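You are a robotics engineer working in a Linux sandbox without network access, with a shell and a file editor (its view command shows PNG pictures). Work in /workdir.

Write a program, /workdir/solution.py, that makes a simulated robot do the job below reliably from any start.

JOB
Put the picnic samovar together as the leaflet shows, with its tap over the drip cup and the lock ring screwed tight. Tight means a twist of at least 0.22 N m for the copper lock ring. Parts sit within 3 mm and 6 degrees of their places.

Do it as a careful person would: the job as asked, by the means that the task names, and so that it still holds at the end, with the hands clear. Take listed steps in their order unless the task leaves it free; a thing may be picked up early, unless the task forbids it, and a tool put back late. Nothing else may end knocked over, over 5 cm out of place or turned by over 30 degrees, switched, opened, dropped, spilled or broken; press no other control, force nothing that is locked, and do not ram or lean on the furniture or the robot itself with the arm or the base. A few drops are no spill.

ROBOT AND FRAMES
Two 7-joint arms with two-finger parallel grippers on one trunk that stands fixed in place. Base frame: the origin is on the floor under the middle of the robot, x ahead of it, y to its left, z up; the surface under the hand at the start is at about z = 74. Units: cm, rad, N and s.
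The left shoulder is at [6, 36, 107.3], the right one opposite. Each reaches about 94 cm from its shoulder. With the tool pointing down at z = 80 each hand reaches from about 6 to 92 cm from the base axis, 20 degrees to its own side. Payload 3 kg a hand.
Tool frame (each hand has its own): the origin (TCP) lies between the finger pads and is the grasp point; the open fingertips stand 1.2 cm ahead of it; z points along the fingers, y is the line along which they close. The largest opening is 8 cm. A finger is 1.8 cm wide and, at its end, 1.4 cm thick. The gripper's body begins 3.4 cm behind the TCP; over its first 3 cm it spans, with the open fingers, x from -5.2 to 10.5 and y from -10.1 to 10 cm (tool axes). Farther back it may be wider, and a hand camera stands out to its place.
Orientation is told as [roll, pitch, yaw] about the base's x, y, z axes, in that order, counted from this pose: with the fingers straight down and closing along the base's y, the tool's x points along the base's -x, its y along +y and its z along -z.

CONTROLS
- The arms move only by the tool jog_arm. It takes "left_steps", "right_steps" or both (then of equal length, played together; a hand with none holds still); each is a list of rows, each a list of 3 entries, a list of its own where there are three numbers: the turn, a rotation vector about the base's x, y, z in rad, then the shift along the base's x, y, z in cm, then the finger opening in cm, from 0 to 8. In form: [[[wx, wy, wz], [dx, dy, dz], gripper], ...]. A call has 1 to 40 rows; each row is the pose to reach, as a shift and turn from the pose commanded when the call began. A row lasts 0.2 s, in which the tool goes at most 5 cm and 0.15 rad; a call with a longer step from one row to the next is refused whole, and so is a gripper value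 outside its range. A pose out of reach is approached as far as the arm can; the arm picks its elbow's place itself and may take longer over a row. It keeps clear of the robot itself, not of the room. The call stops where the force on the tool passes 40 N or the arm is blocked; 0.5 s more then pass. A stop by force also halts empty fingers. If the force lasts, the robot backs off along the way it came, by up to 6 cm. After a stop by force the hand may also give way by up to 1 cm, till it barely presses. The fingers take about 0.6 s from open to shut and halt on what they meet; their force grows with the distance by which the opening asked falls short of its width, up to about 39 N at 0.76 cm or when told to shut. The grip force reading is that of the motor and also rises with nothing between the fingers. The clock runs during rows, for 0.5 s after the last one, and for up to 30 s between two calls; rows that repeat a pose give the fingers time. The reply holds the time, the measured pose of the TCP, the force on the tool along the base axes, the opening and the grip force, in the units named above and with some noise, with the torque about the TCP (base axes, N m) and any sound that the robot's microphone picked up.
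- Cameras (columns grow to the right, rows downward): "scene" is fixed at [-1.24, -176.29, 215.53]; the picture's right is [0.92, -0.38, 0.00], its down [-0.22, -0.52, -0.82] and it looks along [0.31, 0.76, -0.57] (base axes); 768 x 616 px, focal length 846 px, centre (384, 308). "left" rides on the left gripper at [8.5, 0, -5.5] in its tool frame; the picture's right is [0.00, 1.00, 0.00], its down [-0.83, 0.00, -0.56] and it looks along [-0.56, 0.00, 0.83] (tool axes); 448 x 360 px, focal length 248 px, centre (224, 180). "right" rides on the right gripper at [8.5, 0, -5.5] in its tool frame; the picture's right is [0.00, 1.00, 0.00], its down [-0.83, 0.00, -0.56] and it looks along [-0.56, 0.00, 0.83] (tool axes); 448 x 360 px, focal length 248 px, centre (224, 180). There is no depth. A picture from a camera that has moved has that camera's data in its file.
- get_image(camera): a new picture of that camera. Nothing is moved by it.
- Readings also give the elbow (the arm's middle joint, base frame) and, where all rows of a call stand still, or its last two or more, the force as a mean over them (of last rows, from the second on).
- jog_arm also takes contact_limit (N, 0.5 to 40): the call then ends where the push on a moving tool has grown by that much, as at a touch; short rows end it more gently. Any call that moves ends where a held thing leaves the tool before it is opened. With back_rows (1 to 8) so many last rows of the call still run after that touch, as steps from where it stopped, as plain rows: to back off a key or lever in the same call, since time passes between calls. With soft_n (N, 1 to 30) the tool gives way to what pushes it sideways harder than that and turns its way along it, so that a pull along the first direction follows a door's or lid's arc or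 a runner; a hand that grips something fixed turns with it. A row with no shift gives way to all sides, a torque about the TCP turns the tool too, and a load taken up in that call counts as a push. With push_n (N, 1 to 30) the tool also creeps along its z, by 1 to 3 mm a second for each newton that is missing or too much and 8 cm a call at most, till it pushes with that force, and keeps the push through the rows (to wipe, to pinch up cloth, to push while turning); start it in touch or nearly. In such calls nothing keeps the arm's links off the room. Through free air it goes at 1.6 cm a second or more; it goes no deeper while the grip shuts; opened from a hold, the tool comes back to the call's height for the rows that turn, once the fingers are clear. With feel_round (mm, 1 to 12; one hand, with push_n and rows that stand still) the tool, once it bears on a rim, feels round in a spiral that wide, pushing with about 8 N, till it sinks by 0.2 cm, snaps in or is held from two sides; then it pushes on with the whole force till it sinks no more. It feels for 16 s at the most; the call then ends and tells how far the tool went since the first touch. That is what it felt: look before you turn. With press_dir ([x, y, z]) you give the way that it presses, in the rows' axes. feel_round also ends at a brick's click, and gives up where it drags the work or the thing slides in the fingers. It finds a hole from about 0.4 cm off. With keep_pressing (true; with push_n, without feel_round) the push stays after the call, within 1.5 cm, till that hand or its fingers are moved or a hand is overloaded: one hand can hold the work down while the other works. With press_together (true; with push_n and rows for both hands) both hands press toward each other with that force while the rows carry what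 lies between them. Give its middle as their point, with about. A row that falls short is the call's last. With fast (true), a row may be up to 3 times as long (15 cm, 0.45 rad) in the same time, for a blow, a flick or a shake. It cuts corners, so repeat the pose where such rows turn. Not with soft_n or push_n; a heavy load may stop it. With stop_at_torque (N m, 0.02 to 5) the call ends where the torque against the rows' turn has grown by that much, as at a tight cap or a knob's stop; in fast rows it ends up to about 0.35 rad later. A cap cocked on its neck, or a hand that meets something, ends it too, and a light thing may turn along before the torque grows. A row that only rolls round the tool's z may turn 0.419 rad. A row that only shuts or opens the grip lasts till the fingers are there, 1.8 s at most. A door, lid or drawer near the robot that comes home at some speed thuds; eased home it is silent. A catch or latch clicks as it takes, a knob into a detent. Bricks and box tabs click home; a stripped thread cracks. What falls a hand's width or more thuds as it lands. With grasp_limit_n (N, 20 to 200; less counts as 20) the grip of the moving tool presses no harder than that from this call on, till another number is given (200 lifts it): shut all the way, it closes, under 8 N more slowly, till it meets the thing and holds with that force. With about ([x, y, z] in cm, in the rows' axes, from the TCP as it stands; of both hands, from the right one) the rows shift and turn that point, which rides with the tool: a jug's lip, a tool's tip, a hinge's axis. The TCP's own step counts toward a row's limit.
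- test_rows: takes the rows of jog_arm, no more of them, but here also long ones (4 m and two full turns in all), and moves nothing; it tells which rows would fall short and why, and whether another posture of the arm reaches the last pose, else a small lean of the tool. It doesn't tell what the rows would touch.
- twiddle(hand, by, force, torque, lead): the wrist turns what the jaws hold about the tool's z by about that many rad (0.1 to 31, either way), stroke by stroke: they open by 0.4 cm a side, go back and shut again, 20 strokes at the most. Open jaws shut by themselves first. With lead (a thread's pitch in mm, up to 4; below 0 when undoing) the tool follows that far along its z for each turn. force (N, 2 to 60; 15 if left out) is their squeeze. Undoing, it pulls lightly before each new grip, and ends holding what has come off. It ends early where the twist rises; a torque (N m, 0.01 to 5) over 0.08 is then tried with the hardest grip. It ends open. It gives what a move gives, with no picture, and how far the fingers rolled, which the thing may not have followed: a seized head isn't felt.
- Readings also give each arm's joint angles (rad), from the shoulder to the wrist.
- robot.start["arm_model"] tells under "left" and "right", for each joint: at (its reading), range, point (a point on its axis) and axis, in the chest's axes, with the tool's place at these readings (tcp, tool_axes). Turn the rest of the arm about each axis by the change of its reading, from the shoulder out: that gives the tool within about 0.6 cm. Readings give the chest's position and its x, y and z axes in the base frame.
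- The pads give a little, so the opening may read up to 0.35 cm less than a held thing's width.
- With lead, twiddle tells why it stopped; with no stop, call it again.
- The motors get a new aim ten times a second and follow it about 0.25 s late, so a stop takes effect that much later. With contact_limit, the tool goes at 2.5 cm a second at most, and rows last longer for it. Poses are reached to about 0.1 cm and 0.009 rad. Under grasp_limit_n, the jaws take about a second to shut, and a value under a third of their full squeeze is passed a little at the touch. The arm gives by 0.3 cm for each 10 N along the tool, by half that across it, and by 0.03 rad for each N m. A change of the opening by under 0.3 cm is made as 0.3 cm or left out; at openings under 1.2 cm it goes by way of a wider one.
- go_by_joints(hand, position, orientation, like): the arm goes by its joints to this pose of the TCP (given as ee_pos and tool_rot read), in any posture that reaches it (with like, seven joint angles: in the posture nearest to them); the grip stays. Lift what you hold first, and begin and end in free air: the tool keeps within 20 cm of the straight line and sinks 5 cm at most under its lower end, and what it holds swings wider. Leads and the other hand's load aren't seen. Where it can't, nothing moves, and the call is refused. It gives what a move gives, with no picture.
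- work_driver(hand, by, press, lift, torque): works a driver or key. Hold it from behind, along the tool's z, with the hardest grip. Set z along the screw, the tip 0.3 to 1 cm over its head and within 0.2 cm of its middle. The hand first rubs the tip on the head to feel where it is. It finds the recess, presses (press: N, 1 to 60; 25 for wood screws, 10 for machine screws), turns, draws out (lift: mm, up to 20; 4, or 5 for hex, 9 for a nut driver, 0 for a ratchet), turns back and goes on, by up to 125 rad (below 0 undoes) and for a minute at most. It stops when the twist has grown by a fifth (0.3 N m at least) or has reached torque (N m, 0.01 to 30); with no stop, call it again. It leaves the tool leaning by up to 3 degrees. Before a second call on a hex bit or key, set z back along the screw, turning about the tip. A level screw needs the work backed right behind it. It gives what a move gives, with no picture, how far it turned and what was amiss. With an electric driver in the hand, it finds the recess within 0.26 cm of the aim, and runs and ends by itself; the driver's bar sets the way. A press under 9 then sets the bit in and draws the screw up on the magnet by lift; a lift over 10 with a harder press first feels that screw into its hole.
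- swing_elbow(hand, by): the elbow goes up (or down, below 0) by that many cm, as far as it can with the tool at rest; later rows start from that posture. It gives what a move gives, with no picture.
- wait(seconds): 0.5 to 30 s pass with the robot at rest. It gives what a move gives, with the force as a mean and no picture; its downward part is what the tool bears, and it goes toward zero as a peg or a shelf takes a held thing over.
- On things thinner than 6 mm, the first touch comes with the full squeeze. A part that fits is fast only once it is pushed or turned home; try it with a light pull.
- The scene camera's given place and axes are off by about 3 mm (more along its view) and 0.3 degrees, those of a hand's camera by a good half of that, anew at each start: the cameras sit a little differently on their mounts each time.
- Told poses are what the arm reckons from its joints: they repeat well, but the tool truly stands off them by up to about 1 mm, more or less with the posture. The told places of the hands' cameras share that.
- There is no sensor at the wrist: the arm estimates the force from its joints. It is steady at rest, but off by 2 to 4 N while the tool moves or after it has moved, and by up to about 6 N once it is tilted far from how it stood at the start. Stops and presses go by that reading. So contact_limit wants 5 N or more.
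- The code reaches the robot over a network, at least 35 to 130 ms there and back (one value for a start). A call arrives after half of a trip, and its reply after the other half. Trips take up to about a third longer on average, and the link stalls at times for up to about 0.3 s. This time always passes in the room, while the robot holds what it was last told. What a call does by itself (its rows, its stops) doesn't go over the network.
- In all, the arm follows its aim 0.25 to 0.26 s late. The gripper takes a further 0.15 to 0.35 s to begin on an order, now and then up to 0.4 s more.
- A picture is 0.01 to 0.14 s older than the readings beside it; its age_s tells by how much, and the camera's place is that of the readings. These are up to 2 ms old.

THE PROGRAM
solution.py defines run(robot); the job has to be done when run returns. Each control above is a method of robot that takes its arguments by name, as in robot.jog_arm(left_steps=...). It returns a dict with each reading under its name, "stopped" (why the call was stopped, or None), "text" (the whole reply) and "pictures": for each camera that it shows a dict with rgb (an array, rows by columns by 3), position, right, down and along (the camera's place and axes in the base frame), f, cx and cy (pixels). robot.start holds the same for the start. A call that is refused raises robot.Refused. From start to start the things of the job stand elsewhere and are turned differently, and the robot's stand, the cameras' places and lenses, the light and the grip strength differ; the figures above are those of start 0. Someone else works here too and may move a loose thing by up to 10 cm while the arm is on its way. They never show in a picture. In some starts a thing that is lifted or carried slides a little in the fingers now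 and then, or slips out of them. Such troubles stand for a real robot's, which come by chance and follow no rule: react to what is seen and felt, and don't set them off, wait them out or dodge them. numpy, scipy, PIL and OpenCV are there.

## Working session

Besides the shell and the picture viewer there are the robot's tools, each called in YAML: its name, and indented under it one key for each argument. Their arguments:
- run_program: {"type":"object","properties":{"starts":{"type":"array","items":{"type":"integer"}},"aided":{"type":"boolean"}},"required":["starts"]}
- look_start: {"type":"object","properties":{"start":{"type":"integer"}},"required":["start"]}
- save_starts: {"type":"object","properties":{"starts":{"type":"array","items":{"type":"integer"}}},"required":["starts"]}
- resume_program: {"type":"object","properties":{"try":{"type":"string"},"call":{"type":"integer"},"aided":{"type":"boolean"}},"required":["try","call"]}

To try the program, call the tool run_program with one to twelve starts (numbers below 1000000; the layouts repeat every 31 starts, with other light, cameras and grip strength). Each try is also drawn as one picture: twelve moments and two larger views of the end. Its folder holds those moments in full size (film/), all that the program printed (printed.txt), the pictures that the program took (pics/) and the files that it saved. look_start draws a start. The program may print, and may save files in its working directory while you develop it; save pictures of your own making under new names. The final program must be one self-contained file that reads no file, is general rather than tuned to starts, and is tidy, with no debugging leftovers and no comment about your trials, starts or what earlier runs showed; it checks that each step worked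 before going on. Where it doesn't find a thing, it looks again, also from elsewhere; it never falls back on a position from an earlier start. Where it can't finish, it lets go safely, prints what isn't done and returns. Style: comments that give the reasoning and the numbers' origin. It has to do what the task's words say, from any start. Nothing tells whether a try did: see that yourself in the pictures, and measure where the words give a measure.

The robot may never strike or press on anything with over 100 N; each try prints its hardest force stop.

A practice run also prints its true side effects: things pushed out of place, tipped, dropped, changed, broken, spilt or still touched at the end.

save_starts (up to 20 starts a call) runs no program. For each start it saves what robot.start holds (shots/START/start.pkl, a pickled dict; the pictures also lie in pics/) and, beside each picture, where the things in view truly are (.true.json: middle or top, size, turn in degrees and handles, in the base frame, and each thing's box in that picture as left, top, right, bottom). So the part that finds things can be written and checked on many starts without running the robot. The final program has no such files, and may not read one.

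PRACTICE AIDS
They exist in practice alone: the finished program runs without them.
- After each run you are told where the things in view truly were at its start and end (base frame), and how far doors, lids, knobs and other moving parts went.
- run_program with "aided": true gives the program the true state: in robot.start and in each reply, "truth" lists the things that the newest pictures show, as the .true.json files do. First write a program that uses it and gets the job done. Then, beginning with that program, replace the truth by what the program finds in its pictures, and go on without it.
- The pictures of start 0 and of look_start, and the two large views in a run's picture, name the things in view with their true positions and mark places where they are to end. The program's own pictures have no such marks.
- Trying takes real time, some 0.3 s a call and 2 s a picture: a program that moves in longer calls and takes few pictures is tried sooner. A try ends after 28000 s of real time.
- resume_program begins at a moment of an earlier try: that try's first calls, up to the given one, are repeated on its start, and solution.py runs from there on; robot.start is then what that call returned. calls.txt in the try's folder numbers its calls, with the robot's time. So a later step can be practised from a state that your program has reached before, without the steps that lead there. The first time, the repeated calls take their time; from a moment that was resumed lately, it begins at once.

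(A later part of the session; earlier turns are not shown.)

```bash
cd /workdir && cat src/f_table.py
```

```text
# ---------------------------------------------------------------- the table

LEANS = (0, -0.1, -0.2, -0.3, -0.45, -0.6, 0.15)  # rad; leaning ahead adds about 3 cm of reach for each 0.2
TABLE, TRAY_FLOOR = 74.0, 0.6  # the top's height as the task gives it; a tray's floor above that
SWINGS = np.arange(-6, 6) * np.pi / 6
LEEWAY = 1.1    # cm that the fingers open beyond a toppled part's width; it is seen to about 0.2 cm
TOPPLED = 0.15  # rad of tilt from which a part no longer suits its usual grasp

# grasp: the tool's pose against the part. back: the way in which it comes from, for each cm of height.
# opening, width: of the fingers, round the part and on it. goal: the pose that the part is to get.
# usual: whether it is the grasp given in PARTS; in any other the part may turn between the pads.
Plan = collections.namedtuple("Plan", "cost arm grasp back opening width goal usual", defaults=[None] * 7)
NO_PLAN = Plan(np.inf)


def skin_of(things, spacing):
    return np.concatenate([carry(pose, shape.skin(spacing)[0]) for shape, pose in things])


def distances(points, things):
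    """How far each point is from the things, told up to 3 cm."""
    least = np.full(len(points), 3.0)
    for shape, pose in things:
        near = np.linalg.norm(points - carry(pose, shape.middle), axis=1) < shape.radius + 3
        if near.any():
            least[near] = np.minimum(least[near], shape.distance(carry(inverse(pose), points[near])))
    return least


def clearance(points, things):
    return distances(points, things).min()


def overhung(movers, things, margin=0.0):
    """Whether the things, grown by a margin, keep the movers from going straight up."""
    points = np.concatenate([np.zeros((0, 3))] + [carry(pose, shape.skin()[0] + margin * shape.skin()[1])
                                                  for shape, pose in things if shape is not TRAY])
    for shape, pose in movers:
        back, middle = inverse(pose), carry(pose, shape.middle)
        near = points[np.linalg.norm((points - middle)[:, :2], axis=1) < shape.radius]
        if shape.hides(carry(back, near), carry(back, middle - 1e4 * UP)).any():  # as seen from far below
            return True
    return False


def lowest(things):
    return skin_of(things, 0.4)[:, 2].min()


def headroom(name, pose, tool):
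    """How far the tool rises from a grasp till its fingertips, 1.2 cm ahead, are over the part."""
    return skin_of([(SHAPES[name], pose)], 0.4)[:, 2].max() - tool[2, 3] + 1.2


def hovering(name, pose, tool, back):
    """The tool's pose 5 cm before it gets round a part."""
    return shifted(tool, back * headroom(name, pose, tool) + 5 * unit(back))


def bears(lower, upper):
    return upper is not None and (upper == lower or bears(lower, PARTS[upper].on))


class Table:
    """What stands on the table, as last seen."""

    def __init__(self):
        self.trays, self.stands = [], []
        self.poses = {}   # of the parts that no hand holds
        self.traces = {}  # the poses in which parts were last known before they went missing
        self.seated = []  # the parts of the samovar so far

    def things(self, *without):
        return ([(TRAY, pose) for pose in self.trays] + [(STAND, pose) for pose in self.stands]
                + [(SHAPES[name], pose) for name, pose in self.poses.items() if name not in without])

    def due(self):
        """The part that comes next."""
        return next((name for name in PARTS if name not in self.seated), None)

    def begun(self):
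        """The parts whose turn has come: the one before them in the leaflet is seated."""
        return [name for before, name in itertools.pairwise(PARTS) if before in self.seated]

    def obstacles(self, held=None):
        """The things to keep clear of. A part that has gone missing may have dropped into its seat, or onto it."""
        return self.things() + [(SHAPES[name], self.seat(name) @ frame(at)) for name in self.begun()
                                if name not in (held, *self.poses) for at in (0, PARTS[name].entry + UP)]

    def screens(self):
        """The things that may hide a fallen part."""
        return [(FOOT_BODY if shape is SHAPES["foot"] else shape, pose) for shape, pose in self.things()]

    def loose(self):
        return [name for name in self.poses if name not in self.seated]

    def toppled(self, name):
        return bool(tilt_of(self.poses[name]) > TOPPLED)

    def imagine(self, without=(), **poses):
        """A copy of the table with some parts gone or elsewhere."""
        table = copy.copy(self)
        table.poses = {name: pose for name, pose in {**self.poses, **poses}.items() if name not in without}
        return table

    def on_tray(self, points, inset=0.0):
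        inside = [(np.abs(carry(inverse(pose), points)[:, :2]) < TRAY_HALF - inset).all(1) for pose in self.trays]
        return np.any([np.zeros(len(points), bool), *inside], 0)

    def is_spot(self, pose):
        """Whether a pose is one on a tray."""
        return self.on_tray(pose[None, :3, 3])[0]

    def level(self, points):
        """The height of the ground at the points."""
        return TABLE + TRAY_FLOOR * self.on_tray(points)

    def span(self, axis=0):
        """From where to where along x or y the top is known to be free: as far as the trays show, and 2 cm more."""
        ends = [carry(pose, (*(TRAY_HALF * corner), 0))[axis] for pose in self.trays
                for corner in itertools.product((-1, 1), repeat=2)]
        return min(ends) - 2, max(ends) + 2

    def bounds(self):
        """The corners of the ground that is searched: within reach, and not so far out that it takes in the floor."""
        if not self.trays:
            return np.array([(48, -66), (92, 66)])
        return np.array([(self.span()[0] - 3, self.span(1)[0] - 10), (92, self.span(1)[1] + 10)])

    def ground(self, step):
        """A grid of places on the ground."""
        grid = np.stack(np.meshgrid(*(np.arange(*ends, step) for ends in self.bounds().T), [0.0]), -1).reshape(-1, 3)
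        grid[:, 2] = self.level(grid)
        return grid

    def grounded(self, name, pose):
        """The pose, raised or lowered till the part bears on the ground."""
        points = skin_of([(SHAPES[name], pose)], 0.5)
        return shifted(pose, UP * (self.level(points) - points[:, 2]).max())

    def settled(self, name, pose):
        """A pose that was seen, made exact where the part stands or lies on the ground within the error of sight."""
        if name == "ring" and pose[2, 2] < 0:  # it is the same either way up
            pose = pose @ frame(2 * SHAPES[name].middle, turn([np.pi, 0, 0]))
        exact = self.grounded(name, upright(*pose[:3, 3], heading_of(pose)) if tilt_of(pose) < 0.07 else pose)
        return exact if abs(exact[2, 3] - pose[2, 3]) < 0.25 else pose

    def possible(self, name, pose, things=None):
        """Whether a part can lie so: on the ground, and neither in it nor in another part by more than a touch."""
        parts = [thing for thing in things or self.things(name) if thing[0] not in (TRAY, STAND)]
        points = skin_of([(SHAPES[name], pose)], 0.5)
        middle = points[:, :2].mean(0)
        return (np.abs(middle - np.clip(middle, *self.bounds())).max() < 3 and points[:, 2].min() > TABLE - 0.45
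                and (distances(points, parts) < 0.05).mean() <= 0.04)

    def relief(self, held):
        """A function that tells, for points, the height of the highest thing within 2 cm.

        Sight from afar is good to 1 cm, and the arm cuts corners by as much. A part that is missing
        may be anywhere, and all but the tank are under 7 cm high."""
        origin, cell = np.array([0, -100]), 0.5
        heights = np.full((260, 400), TABLE + 7 * bool(set(PARTS) - {*self.poses, held}), np.float32)

        def cells(points):
            return tuple(np.clip((points[:, :2] - origin) / cell, 0, np.array(heights.shape) - 1).astype(int).T)

        for thing in self.obstacles(held):
            points = skin_of([thing], 0.5)
            np.maximum.at(heights, cells(points), points[:, 2])
        heights = cv2.dilate(heights, cv2.getStructuringElement(cv2.MORPH_ELLIPSE, (9, 9)))
        return lambda points: heights[cells(points)]

    def seat(self, name):
        """Where a part belongs. The tank may sit a little askew on the foot; what it bears goes by the two's mean."""
        part, heading = PARTS[name], heading_of(self.poses["foot"])
        if part.on != "foot":
            heading += wrap(heading_of(self.poses["tank"]) - heading) / 2
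        return upright(*carry(self.poses[part.on], part.seat), heading)

    def off_seat(self, name):
        """A part's pose against its seat, less those turns that change nothing."""
        off, alike = inverse(self.seat(name)) @ self.poses[name], PARTS[name].alike
        spin = heading_of(off) if SHAPES[name].round else alike[np.abs(wrap(heading_of(off) - alike)).argmin()]
        return off @ upright(0, 0, 0, -spin)

    def in_seat(self, name):
        """The task allows 0.3 cm and 6 degrees; a part that has gone into its seat has less than half that play."""
        off = self.off_seat(name)
        return np.linalg.norm(off[:3, 3]) < 0.35 and tilt_of(off) < 0.07

    def reopen(self, name):
        """Counts a part's step as open again. It is taken to be in its seat till a close look tells otherwise."""
        if name in self.seated:
            self.seated.remove(name)
            self.poses[name] = upright(*self.seat(name)[:3, 3], heading_of(self.poses[name]))

    def samovar(self):
        """The parts put together so far as one shape, in the foot's frame."""
        back = inverse(self.poses["foot"])
        return Shape.joined([(SHAPES[name], back @ self.poses[name]) for name in self.seated])

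    def set(self, name, pose):
        """Notes a part's pose. In the samovar all parts shift with it, and those that it bears turn with it."""
        if name in self.seated:
            old = self.poses[name]
            for other in self.seated:
                self.poses[other] = (pose @ inverse(old) @ self.poses[other] if bears(name, other)
                                     else shifted(self.poses[other], pose[:3, 3] - old[:3, 3]))
        self.poses[name] = pose

    # ------------------------------------------------------------ ways and grasps

    def route(self, arm, goal, opening):
        """A way for the hand over all things. A load is kept low, and goes round other parts where that is lower."""
        line, relief = arm.line(arm.pose, goal), self.relief(arm.held)
        shares, slope = np.linspace(0, 1, len(line)), 1.5 if arm.held else 0.3
        across = unit(np.cross(UP, (goal - arm.pose)[:3, 3]))
        # Heights are known to 0.3 cm; the palm's and the forearm's own sizes less well.
        tips = carry(inverse(arm.pose), skin_of(arm.things()[1:] + fingers(arm.pose, opening), 1.0))
        palm, margin = PALM.skin(1.0)[0], 1.2 if arm.held else 2.5

        def need(pose):
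            groups = (carry(pose, tips), margin), (np.r_[carry(pose, palm), arm.forearm(pose)], 2.5)
            return pose[2, 3] + max((relief(points) - points[:, 2]).max() + gap for points, gap in groups)

        ways = []
        for bow in (0, 4, -4, 8, -8, 12, -12)[:7 if arm.held and len(line) > 12 else 1]:
            way = [shifted(pose, across * bow * np.sin(np.pi * share)) for pose, share in zip(line, shares)]
            for _ in range(2):  # drawing a pose within reach may bring it over other things
                needs = np.array([need(pose) for pose in way])
                needs[[0, -1]] = np.maximum(needs[[0, -1]], [arm.pose[2, 3], goal[2, 3]])
                heights = (needs - slope * len(way) * np.abs(shares[:, None] - shares)).max(1)
                way = [arm.within_reach(at_height(pose, z)) for pose, z in zip(way, heights)]
            ahead = np.array([pose[0, 3] for pose in way])
            # Near the top's edge a part that slips would end on the floor.
            risk = np.maximum(self.span()[0] + 8 - ahead, ahead + 10 - self.span()[1]).clip(0).mean() if arm.held else 0
            ways.append((heights.mean() + 0.06 * abs(bow) + risk, way))
        return min(ways, key=lambda entry: entry[0])[1]

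    def way_out(self, arm):
        """The least level shift after which a hand that has just raised its load can go straight up."""
        others = self.things(arm.held)
        points = skin_of(arm.things(), 0.5)
        for length, angle in [(0, 0), *itertools.product(np.arange(1, 9), SWINGS)]:
            slide = length * np.array([np.cos(angle), np.sin(angle), 0])
            if (not overhung([(shape, shifted(pose, slide)) for shape, pose in arm.things()], others, 0.4)
                    and all(clearance(points + slide * (k + 1) / length, others) > 0 for k in range(length))):
                return slide
        return np.zeros(3)

    def awkwardness(self, arm, tool, opening, things, rise):
        """How ill the pose suits the arm, which has to rise that far from it; infinite where it can't be taken."""
        twist = arm.sign * (arm.angles(tool)[0] - arm.bearing(tool))
        spare = min(arm.spare(tool), arm.spare(shifted(tool, UP * rise)))
        if not arm.TWIST[0] < twist < arm.TWIST[1] or spare < 0.4:
            return np.inf
        tips = skin_of(fingers(tool, opening), 0.4)
        body = np.r_[skin_of([(PALM, tool)], 0.8), arm.forearm(tool)]
        # The fingers have to pass close by; the rest of the hand is less well known, and kept farther off.
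        gaps = np.array([clearance(tips, things), clearance(body, things), body[:, 2].min() - TABLE])
        if (gaps < [0.0, 0.35, 1.0]).any() or rise and overhung([(PALM, tool), *fingers(tool, opening)], things):
            return np.inf
        beyond = body[body[:, 2] < TABLE + 25, 0].max(initial=0) - self.span()[1]  # the leaflet stands there
        return (3 * (np.maximum([1.0, 2.0, 2.0] - gaps, 0) ** 2).sum() + 0.3 * max(0, 3 - spare) ** 2
                + 0.4 * twist ** 2 + 0.2 * max(0, beyond) ** 2)

    def plan(self, name, goal, arms, tries=6):
        """The least awkward way to move a part to the goal; with no goal, to set it upright on a tray."""
        if goal is not None and not self.toppled(name):
            for cramped in (False, True):
                if (plan := self.standing_plan(name, goal, arms, cramped)).arm:
                    return plan
            if not self.is_spot(goal):  # a seat wants the usual grasp; a tray takes any
                return NO_PLAN
        plans = itertools.islice(self.toppled_plans(name, goal, arms), tries)
        return min(plans, key=lambda plan: plan.cost, default=NO_PLAN)

    def standing_plan(self, name, goal, arms, cramped=False):
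        """Where it is cramped, the fingers open less and take the drawer higher up, over a tray's rim."""
        part, pose, others = PARTS[name], self.poses[name], self.things(name)
        stops = [goal] if part.entry[2] else [goal, goal @ frame(part.entry)]
        opening, best = min(part.opening, part.width + 0.9) if cramped else part.opening, NO_PLAN
        for lean, cant, arm in itertools.product(LEANS, part.cants, arms):
            toll = 4 * abs(lean) + 12 * lean ** 2
            if toll > best.cost:
                continue
            # A lean lowers a corner of the 1.8 cm wide fingertips; the grasp rises by as much.
            rise = 0.9 * abs(np.sin(lean)) - 1.2 * (1 - np.cos(lean)) + 0.6 * (cramped and name == "drawer")
            grasps = [upright(*(part.hold + UP * rise), yaw) @ frame(axes=turn([cant, 0, 0])) @ tool_at(0, 0, lean)
                      for yaw in part.closing]
            picks = [self.awkwardness(arm, pose @ grasp, opening, self.things(), 3) for grasp in grasps]
            if toll + min(picks) >= best.cost:
                continue
            puts = [sum(self.awkwardness(arm, stop @ grasp, opening, others, part.entry[2] + 3) for stop in stops)
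                    for grasp in grasps]
            for (i, one), (j, two) in itertools.product(enumerate(part.closing), repeat=2):
                cost = toll + picks[i] + puts[j]
                if cost < best.cost and np.abs(wrap(two - one - part.alike)).min() < 1e-6:
                    end = goal @ upright(0, 0, 0, two - one)
                    best = Plan(cost, arm, grasps[i], UP, opening, part.width, end, usual=True)
        return best

    def raised(self, name, tool, width):
        """Grasps for a pinch at the TCP: the hand rises till its fingertips are free, the part still on the pads."""
        tips = np.concatenate([skin_of(fingers(tool, min(width + more, 8)), 0.4) for more in (0.4, LEEWAY)])
        tips = tips[carry(inverse(tool), tips)[:, 2] > -0.6]
        rises = max(0, (self.level(tips) + 0.05 - tips[:, 2]).max()) + np.arange(8) * 0.2
        rises = rises[(rises * abs(tool[2, 0]) < 0.75) & (rises * abs(tool[2, 2]) < 1.05 - 0.2 * (name != "key"))]
        gaps = distances((tips + UP * rises[:, None, None]).reshape(-1, 3), self.things()).reshape(-1, len(tips))
        return [inverse(self.poses[name]) @ shifted(tool, UP * rise) for rise in rises[gaps.min(1) > 0]]

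    def waist_grasps(self, name):
        """Firm grasps of a toppled part from above, with the closing line about level: (grasp, width)."""
        pose, pitches = self.poses[name], np.arange(-24, 24) * np.pi / 24
        level = np.arctan2(pose[2, 1], pose[2, 0]) + ANY
        for (point, width, face, cant), flip in itertools.product(WAISTS[name], HALF):
            # Flat faces turn to the pads by themselves, so the closing line may be a little off them to be level.
            yaws = level[:12] if face is None else [level[np.abs(wrap(level - face)).argmin()]]
            for yaw, pitch in itertools.product(yaws, pitches):
                waist = pose @ upright(0, 0, 0, yaw) @ frame(point, turn([cant, 0, 0])) @ tool_at(0, flip, pitch)
                if abs(waist[2, 1]) < 0.35 and lean_of(waist) < 1.05:
                    yield from ((grasp, width) for grasp in self.raised(name, waist, width)[:4:3])

    def rough_grasps(self, name):
        """Pinches round a toppled part's middle or ends at any yaw, in which it may turn: (cost, grasp, width)."""
        points = skin_of([(SHAPES[name], self.poses[name])], 0.3)
        order = np.argsort(points @ np.linalg.svd(points - points.mean(0), full_matrices=False)[2][0])
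        ends = [(10, points[end].mean(0)) for end in np.array_split(order, 4)[::3]]
        for (cost, point), yaw, lean in itertools.product([(0, points.mean(0)), *ends], ANY,
                                                          (0, -0.3, 0.3, -0.6, 0.6, -0.8, -1.0)):
            tool = tool_at(point, yaw, lean)
            x, y, z = carry(inverse(tool), points).T
            between = y[(np.abs(x) < 0.9) & (np.abs(z) < 1.2)]
            if len(between) and 0.9 < (width := np.ptp(between)) < 7.3:
                tool = tool @ frame((0, between.min() + width / 2, 0))
                yield from ((cost, grasp, width) for grasp in self.raised(name, tool, width)[:1])

    def toppled_ways(self, name, goal):
        """Grasps of a toppled part, and the pose that it is to get: (cost, grasp, width, pose).

        To set it upright, the hand leans one way at the pick and the other way after. It can swing by about
        1.5 rad, and a part that needs more is let go as near upright as can be."""
        pose = self.poses[name]
        if goal is not None and self.is_spot(goal):
            yield from ((10 + cost, grasp, width, goal) for cost, grasp, width in self.rough_grasps(name))
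        for grasp, width in self.waist_grasps(name):
            if goal is not None:
                if (lean := lean_of(goal @ grasp)) < 1.4:
                    yield 4 * lean ** 2, grasp, width, goal
                continue
            for lean in (np.arctan2(grasp[2, 0], -grasp[2, 2]), -0.3, -0.45, -0.6, -0.8, 0.7, 0.85, 1.0, 1.15):
                tool = tool_at(0, heading_of(pose @ grasp @ tool_at(0)), lean)
                end = tool @ inverse(grasp)
                floor = lowest([(SHAPES[name], end), *fingers(tool, width)])
                if (abs(lean) < 1.4 and tilt_of(end) < max(0.1, tilt_of(pose) - 0.9)
                        and lowest([(PALM, tool)]) > floor + 0.6):
                    yield 20 * tilt_of(end) + 4 * lean ** 2, grasp, width, shifted(end, -UP * floor)

    def toppled_plans(self, name, goal, arms):
        """Those ways of moving a toppled part that the arms can go, the ones with less lean first."""
        pose = self.poses[name]
        ways = sorted(((toll + 4 * lean_of(pose @ grasp) ** 2, grasp, width, end)
                       for toll, grasp, width, end in self.toppled_ways(name, goal)), key=lambda way: way[0])
        for (toll, grasp, width, end), arm in itertools.product(ways, arms):
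            tool, opening = pose @ grasp, min(width + LEEWAY, 8)
            cost, back = toll + self.awkwardness(arm, tool, opening, self.things(), 0), tool[:3, 2] / tool[2, 2]
            if cost == np.inf or arm.spare(shifted(tool, UP * 2)) < 0.4:
                continue
            over = arm.within_reach(hovering(name, pose, tool, back))
            approach = [(tool + share * (over - tool), share == 1) for share in (0.2, 0.4, 0.6, 1)]
            if any(self.awkwardness(arm, at, opening, self.things(), top) == np.inf for at, top in approach):
                continue
            if not arm.can_follow(over, tool):
                continue
            spins = PARTS[name].alike if tilt_of(end) < TOPPLED else ONE
            ends = self.spots(name, end, SWINGS) if goal is None else [end @ upright(0, 0, 0, spin) for spin in spins]
            rated = ((self.awkwardness(arm, end @ grasp, opening, self.things(name), 5), end) for end in ends)
            for put, end in itertools.islice((entry for entry in rated if entry[0] < 30), 3):
                if arm.can_follow(over, tool, *(shifted(p, UP * 5) for p in (tool, end @ grasp)), end @ grasp):
                    yield Plan(cost + put, arm, grasp, back, opening, width, end, usual=False)
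                    break

    def spots(self, name, pose, swings=ONE):
        """Poses on the trays with room for the fingers round a part, those first that ask the least way and turn.

        pose: how it is to lie, on a ground at z = 0. swings: the turns that it may be given."""
        shape, others = SHAPES[name], [thing for thing in self.things(name) if thing[0] is not TRAY]
        grid = [(x, y, TRAY_FLOOR) for x in np.arange(-10, 11, 2.5) for y in np.arange(-9, 10, 3)]
        places = np.concatenate([carry(tray, grid) for tray in self.trays])
        options = itertools.product(places[distances(places + UP, others) >= 3], swings)
        pose = shifted(pose, carry(pose, shape.middle) * [-1, -1, 0])
        room = 0.9 if name == "tank" else 1.8  # which is taken by its chimney, over its own middle
        for place, swing in sorted(options, key=lambda option: np.linalg.norm(option[0] - self.poses[name][:3, 3])
                                   + 5 * abs(option[1])):
            spot = upright(*place, swing) @ pose
            points = skin_of([(shape, spot)], 0.7)
            if (self.on_tray(points[points[:, 2] < TABLE + 2.5], 1.5).all() and clearance(points, others) > room
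                    and not overhung([(shape, spot)], others, room)):
                yield spot

    def as_it_lies(self, name):
        """A part's pose, on a ground at z = 0."""
        return shifted(self.poses[name], -UP * lowest([(SHAPES[name], self.poses[name])]))

    def aside(self, name, goal, arms):
        """The part to move first, and a spot for it, so that the hands can get at this one: itself or another."""
        handy = []
        spots = list(itertools.islice(self.spots(name, self.as_it_lies(name), SWINGS), 600 * (name != "foot")))
        if self.toppled(name) or name != "key":  # which would hardly keep standing on its plug
            for spot in (spots[k] for k in thinned(len(spots), 80)):
                if len(handy) < 8 and self.imagine(**{name: spot}).plan(name, goal, arms, tries=1).arm:
                    if self.plan(name, spot, arms).arm:
                        return name, spot
                    handy.append(spot)
        for aim in (goal, *handy[::3]):
            for move in self.clearings(name, aim, arms):
                return move
        # Failing that it is moved anyhow, upright if that can be done: it may well come to lie better.
        for spot in [None] * self.toppled(name) + [spots[k] for k in thinned(len(spots), 12)]:
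            if self.plan(name, spot, arms).arm:
                return name, spot
        raise Mishap(f"neither hand can take the {name} where it lies")

    def clearings(self, name, goal, arms):
        """Other parts that keep this one from going to the goal, each with a spot where it would not."""
        # The key needs its stand; of the others, the large ones are left standing where that will do.
        gone = {other for other in self.loose() if other not in (name, "key") and not self.toppled(other)}
        if not self.imagine(gone).plan(name, goal, arms).arm:
            return
        for other in sorted(gone, key=lambda other: -SHAPES[other].radius):
            if self.imagine(gone - {other}).plan(name, goal, arms).arm:
                gone.remove(other)
        for other in sorted(gone, key=lambda other: SHAPES[other].radius):
            swings = ONE if SHAPES[other].round else SWINGS
            for spot in itertools.islice(self.spots(other, self.as_it_lies(other), swings), 60):
                if (self.plan(other, spot, arms).arm
                        and self.imagine(gone - {other}, **{other: spot}).plan(name, goal, arms).arm):
                    yield other, spot

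    def plan_twist(self, arms):
        """The least awkward way to turn the ring: its cost, the arm that turns, the arm that holds the
        tank, and that one's pose against the tank, from the side at the handle nearest to it."""
        plans, over_ring = [], tool_at(self.poses["ring"][:3, 3] + PARTS["ring"].hold)
        for (turner, holder), lean in itertools.product((arms, arms[::-1]), (-1.1, -1.0, -0.9)):
            grasp = tool_at(np.multiply(HANDLE, (1, holder.sign, 1)), -holder.sign * np.pi / 2, lean)
            cost = sum(self.awkwardness(holder, self.poses["tank"] @ grasp @ frame((0, 0, -back)), 8,
                                        self.things("tank"), 0) for back in (0, 6))
            # The turning hand has to point straight down, so it can't lean for more reach.
            spare = turner.spare(over_ring)
            cost += 5 * (lean + 1.1) + (2 * max(0, 2 - spare) ** 2 if spare > 0.3 else np.inf)
            plans.append((cost, turner, holder, grasp))
        return min(plans, key=lambda plan: plan[0])

    def rehearse(self, site, arms):
        """How awkward the steps with little choice of grasp would be with the foot at that site."""
        mock_up, cost = self.imagine(foot=site), 0
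        for name in ("cup", "drawer", "grate", "tank", "key", "lid", "ring"):
            if name in ("drawer", "key") and name in self.loose() and not self.toppled(name):
                cost += mock_up.standing_plan(name, mock_up.seat(name), arms).cost
            mock_up.poses[name] = mock_up.seat(name)
        return cost + mock_up.plan_twist(arms)[0]

    def site(self, arms):
        """Where the foot is to stand: near where it is, with room for the hands and in reach of both."""
        foot, others = self.poses["foot"], self.things("foot", *self.seated)
        drawer = frame(np.add(PARTS["drawer"].seat, PARTS["drawer"].entry))
        room = skin_of([(SHAPES["foot"], np.eye(4)), (SHAPES["drawer"], drawer)], 0.7)
        front, sites = min(self.span()[0], carry(foot, room)[:, 0].min()), []
        for dx, dy, swing in itertools.product(*[np.arange(-12, 13) * 1.5] * 2, np.arange(-4, 5) * 0.12):
            site = upright(foot[0, 3] + dx, foot[1, 3] + dy, TABLE, heading_of(foot) + swing)
            spare = min(arm.spare(tool_at(site[:3, 3] + 22 * UP)) for arm in arms)
            cost = 0.5 * np.hypot(dx, dy) + 4 * abs(swing) + 5 * bool(dx or dy or swing)
            sites.append((cost + max(0, 1 - spare) ** 2 + 15 * max(0, abs(heading_of(site)) - 0.25), site))
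        rehearsed = []
        for cost, site in sorted(sites, key=lambda entry: entry[0]):
            points = carry(site, room)
            if points[:, 0].min() >= front - 1e-6 and clearance(points, others) > 1.3:
                rehearsed.append((cost + self.rehearse(site, arms), site))
                if sum(entry[0] < np.inf for entry in rehearsed) == 20 or len(rehearsed) == 300:
                    break
        cost, site = min(rehearsed, key=lambda entry: entry[0], default=(np.inf, None))
        if cost == np.inf:
            raise Mishap("there is no free place for the foot")
        return site
```

```bash
cd /workdir && cat src/d_sight.py
```

```text
# ---------------------------------------------------------------- sight

CHANCE = 0.25  # the support that a wrong outline finds in clutter


class View:
    """A picture of a hand's camera, made ready for matching outlines in it."""
    CONTRAST = 8.0  # grey levels a pixel at which an edge counts half; grain stays under 3

    def __init__(self, picture, tool, opening, mount=np.zeros(3)):
        axes = Rotation.from_matrix(np.c_[picture["right"], picture["down"], picture["along"]]).as_matrix()
        self.pose = frame(picture["position"] + tool[:3, :3] @ mount, axes)
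        self.eye, self.tool, self.f = self.pose[:3, 3], tool, picture["f"]
        self.centre = np.array([picture["cx"], picture["cy"]]) - 0.5  # pixel indices name a pixel's middle
        self.fingers, self.opening = fingers(tool, opening), opening
        self.rgb = cv2.GaussianBlur(np.asarray(picture["rgb"], np.float32), (0, 0), 0.7)
        self.size = np.array(self.rgb.shape[1::-1])
        self.gx, self.gy = (cv2.Sobel(self.rgb, cv2.CV_32F, *order) / 8 for order in ((1, 0), (0, 1)))
        self.fields = {}

    def project(self, points):
        """Pixels of the points, and whether they lie in the picture."""
        local = (points - self.eye) @ self.pose[:3, :3]
        pixels = local[..., :2] / np.maximum(local[..., 2:], 1e-3) * self.f + self.centre
        return pixels, (local[..., 2] > 3) & (pixels > 3).all(-1) & (pixels < self.size - 4).all(-1)

    def across(self, points, ways):
        """For edge points: their normals in the picture, how far they move along these for a cm
        along each base axis, and how little their edge is foreshortened."""
        local, ways = (points - self.eye) @ self.pose[:3, :3], ways @ self.pose[:3, :3]
        ray = local[:, :2] / local[:, 2:]
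        along = ways[:, :2] - ray * ways[:, 2:]
        normals = unit(along)[:, ::-1] * [1, -1]
        slopes = self.f * np.c_[normals, -(normals * ray).sum(1)] / local[:, 2:]
        return normals, slopes @ self.pose[:3, :3].T, np.minimum(np.linalg.norm(along, axis=1), 1)

    def sample(self, image, pixels):
        index = np.clip(np.rint(pixels), 0, self.size - 1).astype(int)
        return image[index[..., 1], index[..., 0]]

    def field(self, blur):
        """The picture's edges as complex numbers of twice their normal's angle, spread by blur pixels.

        An outline that lies on its edges scores 1 in it, and clutter cancels out."""
        if 0 not in self.fields:
            gx, gy = self.gx, self.gy
            twice = (gx * gx - gy * gy).sum(2) + 2j * (gx * gy).sum(2)
            strength, angle = np.abs(twice), np.angle(twice) / 2
            u, v = np.meshgrid(*(np.arange(n, dtype=np.float32) for n in self.size))
            beside = [cv2.remap(strength, u + side * np.cos(angle), v + side * np.sin(angle), cv2.INTER_LINEAR)
                      for side in (-1, 1)]
            self.fields[0] = (strength >= np.maximum(*beside)) * twice / (strength + self.CONTRAST ** 2)
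        if blur not in self.fields:
            wide = 2.5 * blur * gaussian_filter(self.fields[0], blur)  # 2.5 = sqrt(2 pi) restores a line's height
            self.fields[blur] = wide / np.maximum(np.abs(wide), 1)
        return self.fields[blur]

    def nearest_edges(self, pixels, normals, reach):
        """How many pixels along each normal the likeliest edge lies, and how clear it is (0 to 1)."""
        steps = np.arange(-reach - 0.5, reach + 0.75, 0.5)
        line = np.float32(pixels[:, None] + steps[:, None] * normals[:, None])
        gx, gy = (cv2.remap(g, line[..., 0], line[..., 1], cv2.INTER_CUBIC) for g in (self.gx, self.gy))
        nx, ny = normals[:, None, :1], normals[:, None, 1:]
        over, along = np.linalg.norm(gx * nx + gy * ny, axis=2), np.linalg.norm(gy * nx - gx * ny, axis=2)
        middle = over[:, 1:-1]
        peak = (middle >= over[:, :-2]) & (middle > over[:, 2:]) & (middle > 2 * along[:, 1:-1])
        merit = peak * np.sqrt(middle) * np.exp(-(steps[1:-1] / reach) ** 2)
        best = merit.argmax(1) + 1
        before, top, after = (over[np.arange(len(best)), best + k] for k in (-1, 0, 1))
        offsets = steps[best] + 0.25 * (before - after) / np.minimum(before - 2 * top + after, -1e-6)
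        found = merit.max(1) > 0
        return np.where(found, offsets, 0), found * top ** 2 / (top ** 2 + self.CONTRAST ** 2)

    def unhidden(self, points, others):
        """Which points are in the picture and behind neither a finger nor one of the other things."""
        seen = self.project(points)[1]
        for shape, pose in [*self.fingers, *others]:
            if seen.any():
                back = inverse(pose)
                seen[seen] = ~shape.hides(carry(back, points[seen]), carry(back, self.eye))
        return seen

    def colours(self):
        """For each material, how much each pixel looks like it (0 to 1)."""
        # The fingers are grey, so they show the light's and the camera's colour cast.
        spots = [(0.9, side * (self.opening / 2 + 1.1 + 0.7 * max(0, -0.4 - z)), z)
                 for side in (-1, 1) for z in np.linspace(-1.5, 1, 12)]
        grey = np.median(np.log(self.sample(self.rgb, self.project(carry(self.tool, spots))[0]) + 8), 0)
        r, g, b = np.moveaxis(np.log(self.rgb + 8) - grey + grey.mean(), 2, 0)
        light = np.maximum(np.maximum(r, g), b) - np.percentile(g, 75)

        def rise(value, low, high):
            return np.clip((value - low) / (high - low), 0, 1)

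        dark = rise(light, -1.2, -1.6)
        warm, red = rise(r - b, 0.45, 0.75), rise(r - g, 0.38, 0.55)
        return np.stack([
            np.maximum(warm * (1 - 0.6 * red), 0.5 * dark), warm * red,
            dark * rise(np.abs(r - b), 0.6, 0.3), np.maximum(rise(b - g, 0.15, 0.4), 0.3 * dark),
            rise(r - b, 0.3, 0.5) * rise(r - g, 0.1, 0.25), rise(b - r, -0.1, 0.03) * (1 - dark)])


Sighting = collections.namedtuple("Sighting", "pose support share length")
SCATTER = np.random.default_rng(0).normal(size=(2500, 6)) * np.linspace(0, 1.6, 2500)[:, None] ** 0.5


def weight(seen):
    """How many more edge points speak for a sighting than would by chance."""
    return (seen.support - CHANCE) * seen.length


def doubled(normals):
    return (normals[:, 0] - 1j * normals[:, 1]) ** 2


def outline_in(view, shape, pose, others):
    """The edge points that the view should show, their directions, and the share that is in sight."""
    points, ways, _ = shape.edges(carry(inverse(pose), view.eye))
    seen = view.unhidden(carry(pose, points), others)
    return points[seen], ways[seen], seen.mean()


def fit(views, shape, expected, spread, others=(), about=None):
    """The pose near the expected one in which the shape's edges lie on the pictures' edges.

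    spread: how far it may be off (1 sigma) along and round the axes of the frame `about`, which is
    the base's at the shape's middle if left out. support: the part of the outline that met an edge.
    """
    about = frame(carry(expected, shape.middle)) if about is None else about
    spread, back = np.asarray(spread, float), inverse(about) @ expected

    def moved(change):
        return about @ frame(change[:3], turn(change[3:])) @ back

    def outlines(pose):
        found = [(view, *outline_in(view, shape, pose, others)) for view in views]
        return [entry for entry in found if len(entry[1]) >= 10]

    def settle(change, seen, reaches):
        for reach in reaches:
            pose = moved(change)
            normal, right, met, whole = np.diag(spread ** -2), -change / spread ** 2, 0, 0
            for view, points, ways, _ in seen:
                at = carry(pose, points)
                normals, slopes, length = view.across(at, ways @ pose[:3, :3].T)
                offsets, clear = view.nearest_edges(view.project(at)[0], normals, reach)
                weights = length * clear / (1 + (offsets / (0.3 * reach)) ** 2)
                jacobian = np.c_[slopes @ about[:3, :3],
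                                 np.cross(at - carry(about, change[:3]), slopes) @ about[:3, :3]]
                normal, right = normal + (jacobian.T * weights) @ jacobian, right + jacobian.T @ (weights * offsets)
                # Edges are found to about 0.6 pixels, and the shapes are true to about 0.03 cm.
                near = np.abs(offsets) < 0.6 + 0.03 * np.linalg.norm(slopes, axis=1)
                met, whole = met + (length * near * np.minimum(2 * clear, 1)).sum(), whole + length.sum()
            change = change + np.linalg.solve(normal, right)
        return met / whole, change

    seen = outlines(expected)
    if not seen:
        return Sighting(expected, 0.0, 0.0, 0)
    # Rims show two or three edges side by side, so scattered poses are rated first, to start on the right one.
    changes, rating = SCATTER * spread, -0.004 * (SCATTER ** 2).sum(1)
    turns = turn(changes[:, 3:]).transpose(0, 2, 1)
    for view, points, ways, _ in seen:
        some = thinned(len(points), 200)
        normals = view.across(carry(expected, points[some]), ways[some] @ expected[:3, :3].T)[0]
        pixels = view.project(carry(about, carry(back, points[some]) @ turns + changes[:, None, :3]))[0]
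        rating = rating + (view.sample(view.field(2), pixels) * doubled(normals)).real.mean(1) / len(seen)
    _, change = max((settle(changes[k], seen, (3, 2)) for k in np.argsort(-rating)[:4]), key=lambda pair: pair[0])
    seen = outlines(moved(change)) or seen
    support, change = settle(change, seen, (3, 2, 2, 2))
    return Sighting(moved(change), support, max(entry[3] for entry in seen), sum(len(entry[1]) for entry in seen))


def mount_error(view):
    """How far the camera truly sits from its told place (tool axes), by where it shows the dark pads."""
    ends = np.array([(PAD_EDGES + [0, view.opening / 2, 0]) * [1, side, 1] for side in (-1, 1)]).reshape(-1, 2, 3)
    points = carry(view.tool, np.linspace(ends[:, 0], ends[:, 1], 10).reshape(-1, 3))
    ways = np.tile(unit(ends[:, 1] - ends[:, 0]), (10, 1)) @ view.tool[:3, :3].T
    normals, slopes, _ = view.across(points, ways)
    # Five times the error that the task gives is searched, in steps of 1.5 pixels.
    shifts = np.array(list(itertools.product(np.arange(-15, 16) * 0.06, repeat=3)))
    pixels = view.project(points + shifts[:, None])[0]
    shift = shifts[(view.sample(view.field(1), pixels) * doubled(normals)).real.mean(1).argmax()]
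    for reach in (3, 2, 2):
        offsets, clear = view.nearest_edges(view.project(points + shift)[0], normals, reach)
        weights = clear / (1 + (offsets / 0.8) ** 2)
        shift = shift + np.linalg.solve((slopes.T * weights) @ slopes + np.eye(3), slopes.T @ (weights * offsets))
    return -shift @ view.tool[:3, :3]


def tint(view, shape, axes, places, free):
    """How well the colours suit the shape at each of the places; free masks what is known to be other things."""
    points, _, materials = shape.skin()
    some = thinned(len(points), 48)
    pixels, inside = view.project(places[:, None] + points[some] @ axes.T)
    u, v = np.moveaxis(np.clip(np.rint(pixels), 0, view.size - 1).astype(int), -1, 0)
    return np.where(inside & free[v, u], view.colours[materials[some], v, u], 0.2).mean(1)


def painted(view, things):
    """The pixels that the things cover, each solid taken as convex."""
    mask = np.zeros(view.size[::-1], np.uint8)
    for shape, pose in things:
        for solid in shape.solids * (shape is not TRAY):
            pixels, inside = view.project(carry(pose, solid.skin(0.7)[0]))
            if inside.any():
                cv2.fillConvexPoly(mask, cv2.convexHull(np.int32(np.clip(pixels + 0.5, -2000, 2000))), 1)
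    return mask


def free_pixels(view, others):
    """The pixels that neither the fingers nor the other things account for."""
    return cv2.dilate(painted(view, [*view.fingers, *others]), np.ones((5, 5), np.uint8)) == 0


def coloured_pixels(view, shape, pose, free):
    """How many of the pixels that the shape would cover have its colours, less a toll for each."""
    covered = (painted(view, [(shape, pose)]) > 0) & free
    return (view.colours[np.unique(shape.skin()[2])].max(0)[covered] - 0.3).sum()


def rate(view, shape, axes, places, step, free):
    """How much of the shape's outline lies on edges at each of the places, give or take half a step."""
    rating, sides = np.zeros(len(places)), shape.side_of((view.eye - places) @ axes)
    for side in np.unique(sides, axis=0):
        group = (sides == side).all(1)
        points, ways = (column @ axes.T for column in shape.outline_from(tuple(side)))
        normals, slopes, _ = view.across(points + places[group].mean(0), ways)
        blur = int(np.clip(round(0.6 * step * np.linalg.norm(slopes, axis=1).mean()), 1, 6))
        pixels, inside = view.project(places[group, None] + points)
        match = (view.sample(view.field(blur), pixels) * doubled(normals)).real - 0.1
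        rating[group] = (match * (inside & view.sample(free, pixels))).sum(1)
    return rating


def search(view, shape, rests, ground, others):
    """Looks for the shape all over the table; gives the merit (0 to 1) and pose of the likeliest place.

    rests: poses in which it may lie on a plane at z = 0. ground: gives a grid of places on the ground.
    Colour picks out places cheaply, the outline rates them, and a fit settles the best of them.
    """
    step, free = max(0.4, 0.07 * shape.radius), free_pixels(view, others)
    grid = ground(step)
    grid = grid[view.project(grid)[1] & (np.linalg.norm(grid - view.eye, axis=1) < 60)]
    wanted = view.colours[np.unique(shape.skin()[2])].max(0) * free
    near = cv2.dilate(np.uint8(cv2.blur(np.float32(wanted), (3, 3)) > 0.4), np.ones((15, 15), np.uint8))
    tinted = []
    for rest in rests:
        places = grid + rest[:3, 3] - carry(rest, shape.middle) * [1, 1, 0]
        places = places[view.sample(near, view.project(places + rest[:3, :3] @ shape.middle)[0]) > 0]
        tinted.append((rest[:3, :3], places, tint(view, shape, rest[:3, :3], places, free)))
    least = max([0.25, *np.sort(np.concatenate([colour for _, _, colour in tinted]))[-30000:][:1]])
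    rated = []
    for axes, places, colour in tinted:
        places, colour = places[colour >= least], colour[colour >= least]
        rated += zip(rate(view, shape, axes, places, step, free) * np.sqrt(colour), places, itertools.repeat(axes))

    tried = []
    for _, place, axes in sorted(rated, key=lambda entry: -entry[0])[:400]:
        if len(tried) < 6 and not any(apart(shape, frame(place, axes), other) < 3 * step for other in tried):
            tried.append(frame(place, axes))
    if not tried:
        return 0.0, None

    def merit_of(seen):
        colour = tint(view, shape, seen.pose[:3, :3], seen.pose[None, :3, 3], free)[0]
        return seen.support * min(1, 0.55 + colour) * min(1, 0.4 + seen.share)

    best = max((fit([view], shape, pose, resting(shape, pose, step), others) for pose in tried),
               key=lambda seen: (merit_of(seen) - CHANCE) * seen.length)
    best = righted(view, shape, best, others)
    return merit_of(best), best.pose


def righted(view, shape, seen, others, margin=0):
    """The sighting, or one at another heading that is better by a margin of edge points.

    A round body fits at any heading; only its tap, spout or handles tell the true one. These are
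    thin, so their colour is counted too: a cm2 of it like the 15 edge points round it.
    """
    if shape.round:
        return seen
    place, free = seen.pose[:3, 3], free_pixels(view, others)
    turned = [turn(UP * angle) @ seen.pose[:3, :3] for angle in np.arange(0.2, 6.1, 0.05)]
    likeliest = max(turned, key=lambda axes: rate(view, shape, axes, place[None], 0.4, free)[0])
    rivals = [fit([view], shape, frame(place, axes), resting(shape, seen.pose, 0.4), others)
              for axes in (likeliest, turn(UP * np.pi) @ seen.pose[:3, :3])]
    worth = 15 * (np.linalg.norm(place - view.eye) / view.f) ** 2
    return max([seen, *(rival for rival in rivals if rival.support > 0.75 * seen.support)],
               key=lambda one: (weight(one) + worth * coloured_pixels(view, shape, one.pose, free)
                                + margin * (one is seen)))


def stray_places(views, shape, ground, others):
    """Places, the likeliest first, where the views show the shape's colours and no known thing."""
    grid = ground(1.0) + UP * 0.35 * shape.radius
    colour, count = np.zeros((2, len(grid)))
    for view in views:
        free = free_pixels(view, others)
        stray = view.colours[np.unique(shape.skin()[2])].max(0) * free
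        pixels, inside = view.project(grid)
        seen = inside & view.sample(free, pixels) & (np.linalg.norm(grid - view.eye, axis=1) < 70)
        # Blurred over a third of the shape's radius, which is 6 pixels a cm from a lookout.
        colour = colour + seen * np.sqrt(view.sample(gaussian_filter(stray, 2 * shape.radius), pixels))
        count = count + seen
    rating, places = colour / (count + 0.5), []
    for k in np.argsort(-rating)[:(rating > 0.2).sum()]:
        if all(np.linalg.norm(grid[k] - place) > 1.5 * shape.radius for place in places):
            places.append(grid[k])
    return places


def tumbled(views, shape, place, level, others):
    """A few poses in which the shape may lie near the place, turned in whatever way.

    Random poses each climb toward a better match of colour and edges, and the worse ones drop out round by round.
    """
    random, frees = np.random.default_rng(0), [free_pixels(view, others) for view in views]
    skin, _, materials = (column[thinned(len(column), 64)] for column in shape.skin())

    def rate_all(axes, middles, blur):
        def placed(points):
            return (points - shape.middle) @ axes.transpose(0, 2, 1) + middles[:, None]

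        body = placed(skin)
        rating = -0.3 * len(views) * np.maximum(level(middles) - 0.3 - body[..., 2].min(1), 0)  # sunk in the ground
        for view, free in zip(views, frees):
            pixels, inside = view.project(body)
            u, v = np.moveaxis(np.clip(np.rint(pixels), 0, view.size - 1).astype(int), -1, 0)
            rating += np.where(inside & free[v, u], view.colours[materials, v, u], 0.3).mean(1)
            eyes = ((view.eye - middles)[:, None] @ axes)[:, 0] + shape.middle
            sides, which = np.unique(shape.side_of(eyes), axis=0, return_inverse=True)
            points, ways = np.stack([shape.sketch_from(tuple(side)) for side in sides], 1)[:, which.ravel()]
            pixels, inside = view.project(placed(points))
            du, dv = np.moveaxis(unit(view.project(placed(points + 0.1 * ways))[0] - pixels), -1, 0)
            match = (view.sample(view.field(blur), pixels) * (dv + 1j * du) ** 2).real
            rating += 1.5 * np.where(inside & view.sample(free, pixels), match, 0.1).mean(1)
        return rating

    count = 600 if shape.round else 3000  # which puts a start within about 0.2 rad of any pose
    axes = Rotation.from_quat(random.normal(size=(count, 4))).as_matrix()
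    middles = place + 0.2 * shape.radius * random.normal(size=(count, 3))
    for stride, blur, tries, keep in ((0.15, 6, 12, count // 4), (0.07, 4, 24, count // 12), (0.03, 2, 48, count)):
        rating = rate_all(axes, middles, blur)
        for _ in range(tries):
            steps = stride * random.normal(size=(len(axes), 6)) * random.random((len(axes), 1))
            turned, moved = turn(2 * steps[:, 3:]) @ axes, middles + shape.radius * steps[:, :3]
            new = rate_all(turned, moved, blur)
            up = new > rating
            axes[up], middles[up], rating[up] = turned[up], moved[up], new[up]
        best = np.argsort(-rating)[:keep]
        axes, middles = axes[best], middles[best]
    poses = []
    for pose in (frame(middle - turned @ shape.middle, turned) for turned, middle in zip(axes, middles)):
        if len(poses) < 8 and all(apart(shape, pose, other) > 0.3 * shape.radius for other in poses):
            poses.append(pose)
    return poses


def resting(shape, pose, slide):
    """The spread of a thing that may have slid that far (cm) on a level ground."""
    return [slide, slide, 0.1, 1e-4, 1e-4, 1e-4 if shape.round and pose[2, 2] ** 2 > 0.99 else slide / shape.radius]


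def adrift(shape, slide):
    """The spread of a thing that may be off by that much in every way."""
    return [slide] * 3 + [slide / shape.radius] * 3


def apart(shape, one, two):
    """How far apart two poses put the shape: its middle's way plus its rim's."""
    angle = np.linalg.norm(one[:3, 2] - two[:3, 2] if shape.round else turn_vector(one[:3, :3] @ two[:3, :3].T))
    return np.linalg.norm(carry(one, shape.middle) - carry(two, shape.middle)) + angle * shape.radius


def headings(shape, span=2 * np.pi):
    """Upright poses at headings so close that the shape's rim moves by about a step of the search."""
    count = 1 if shape.round else int(span / max(0.4 / shape.radius, 0.09))
    return [upright(0, 0, 0, span * k / count) for k in range(count)]
```

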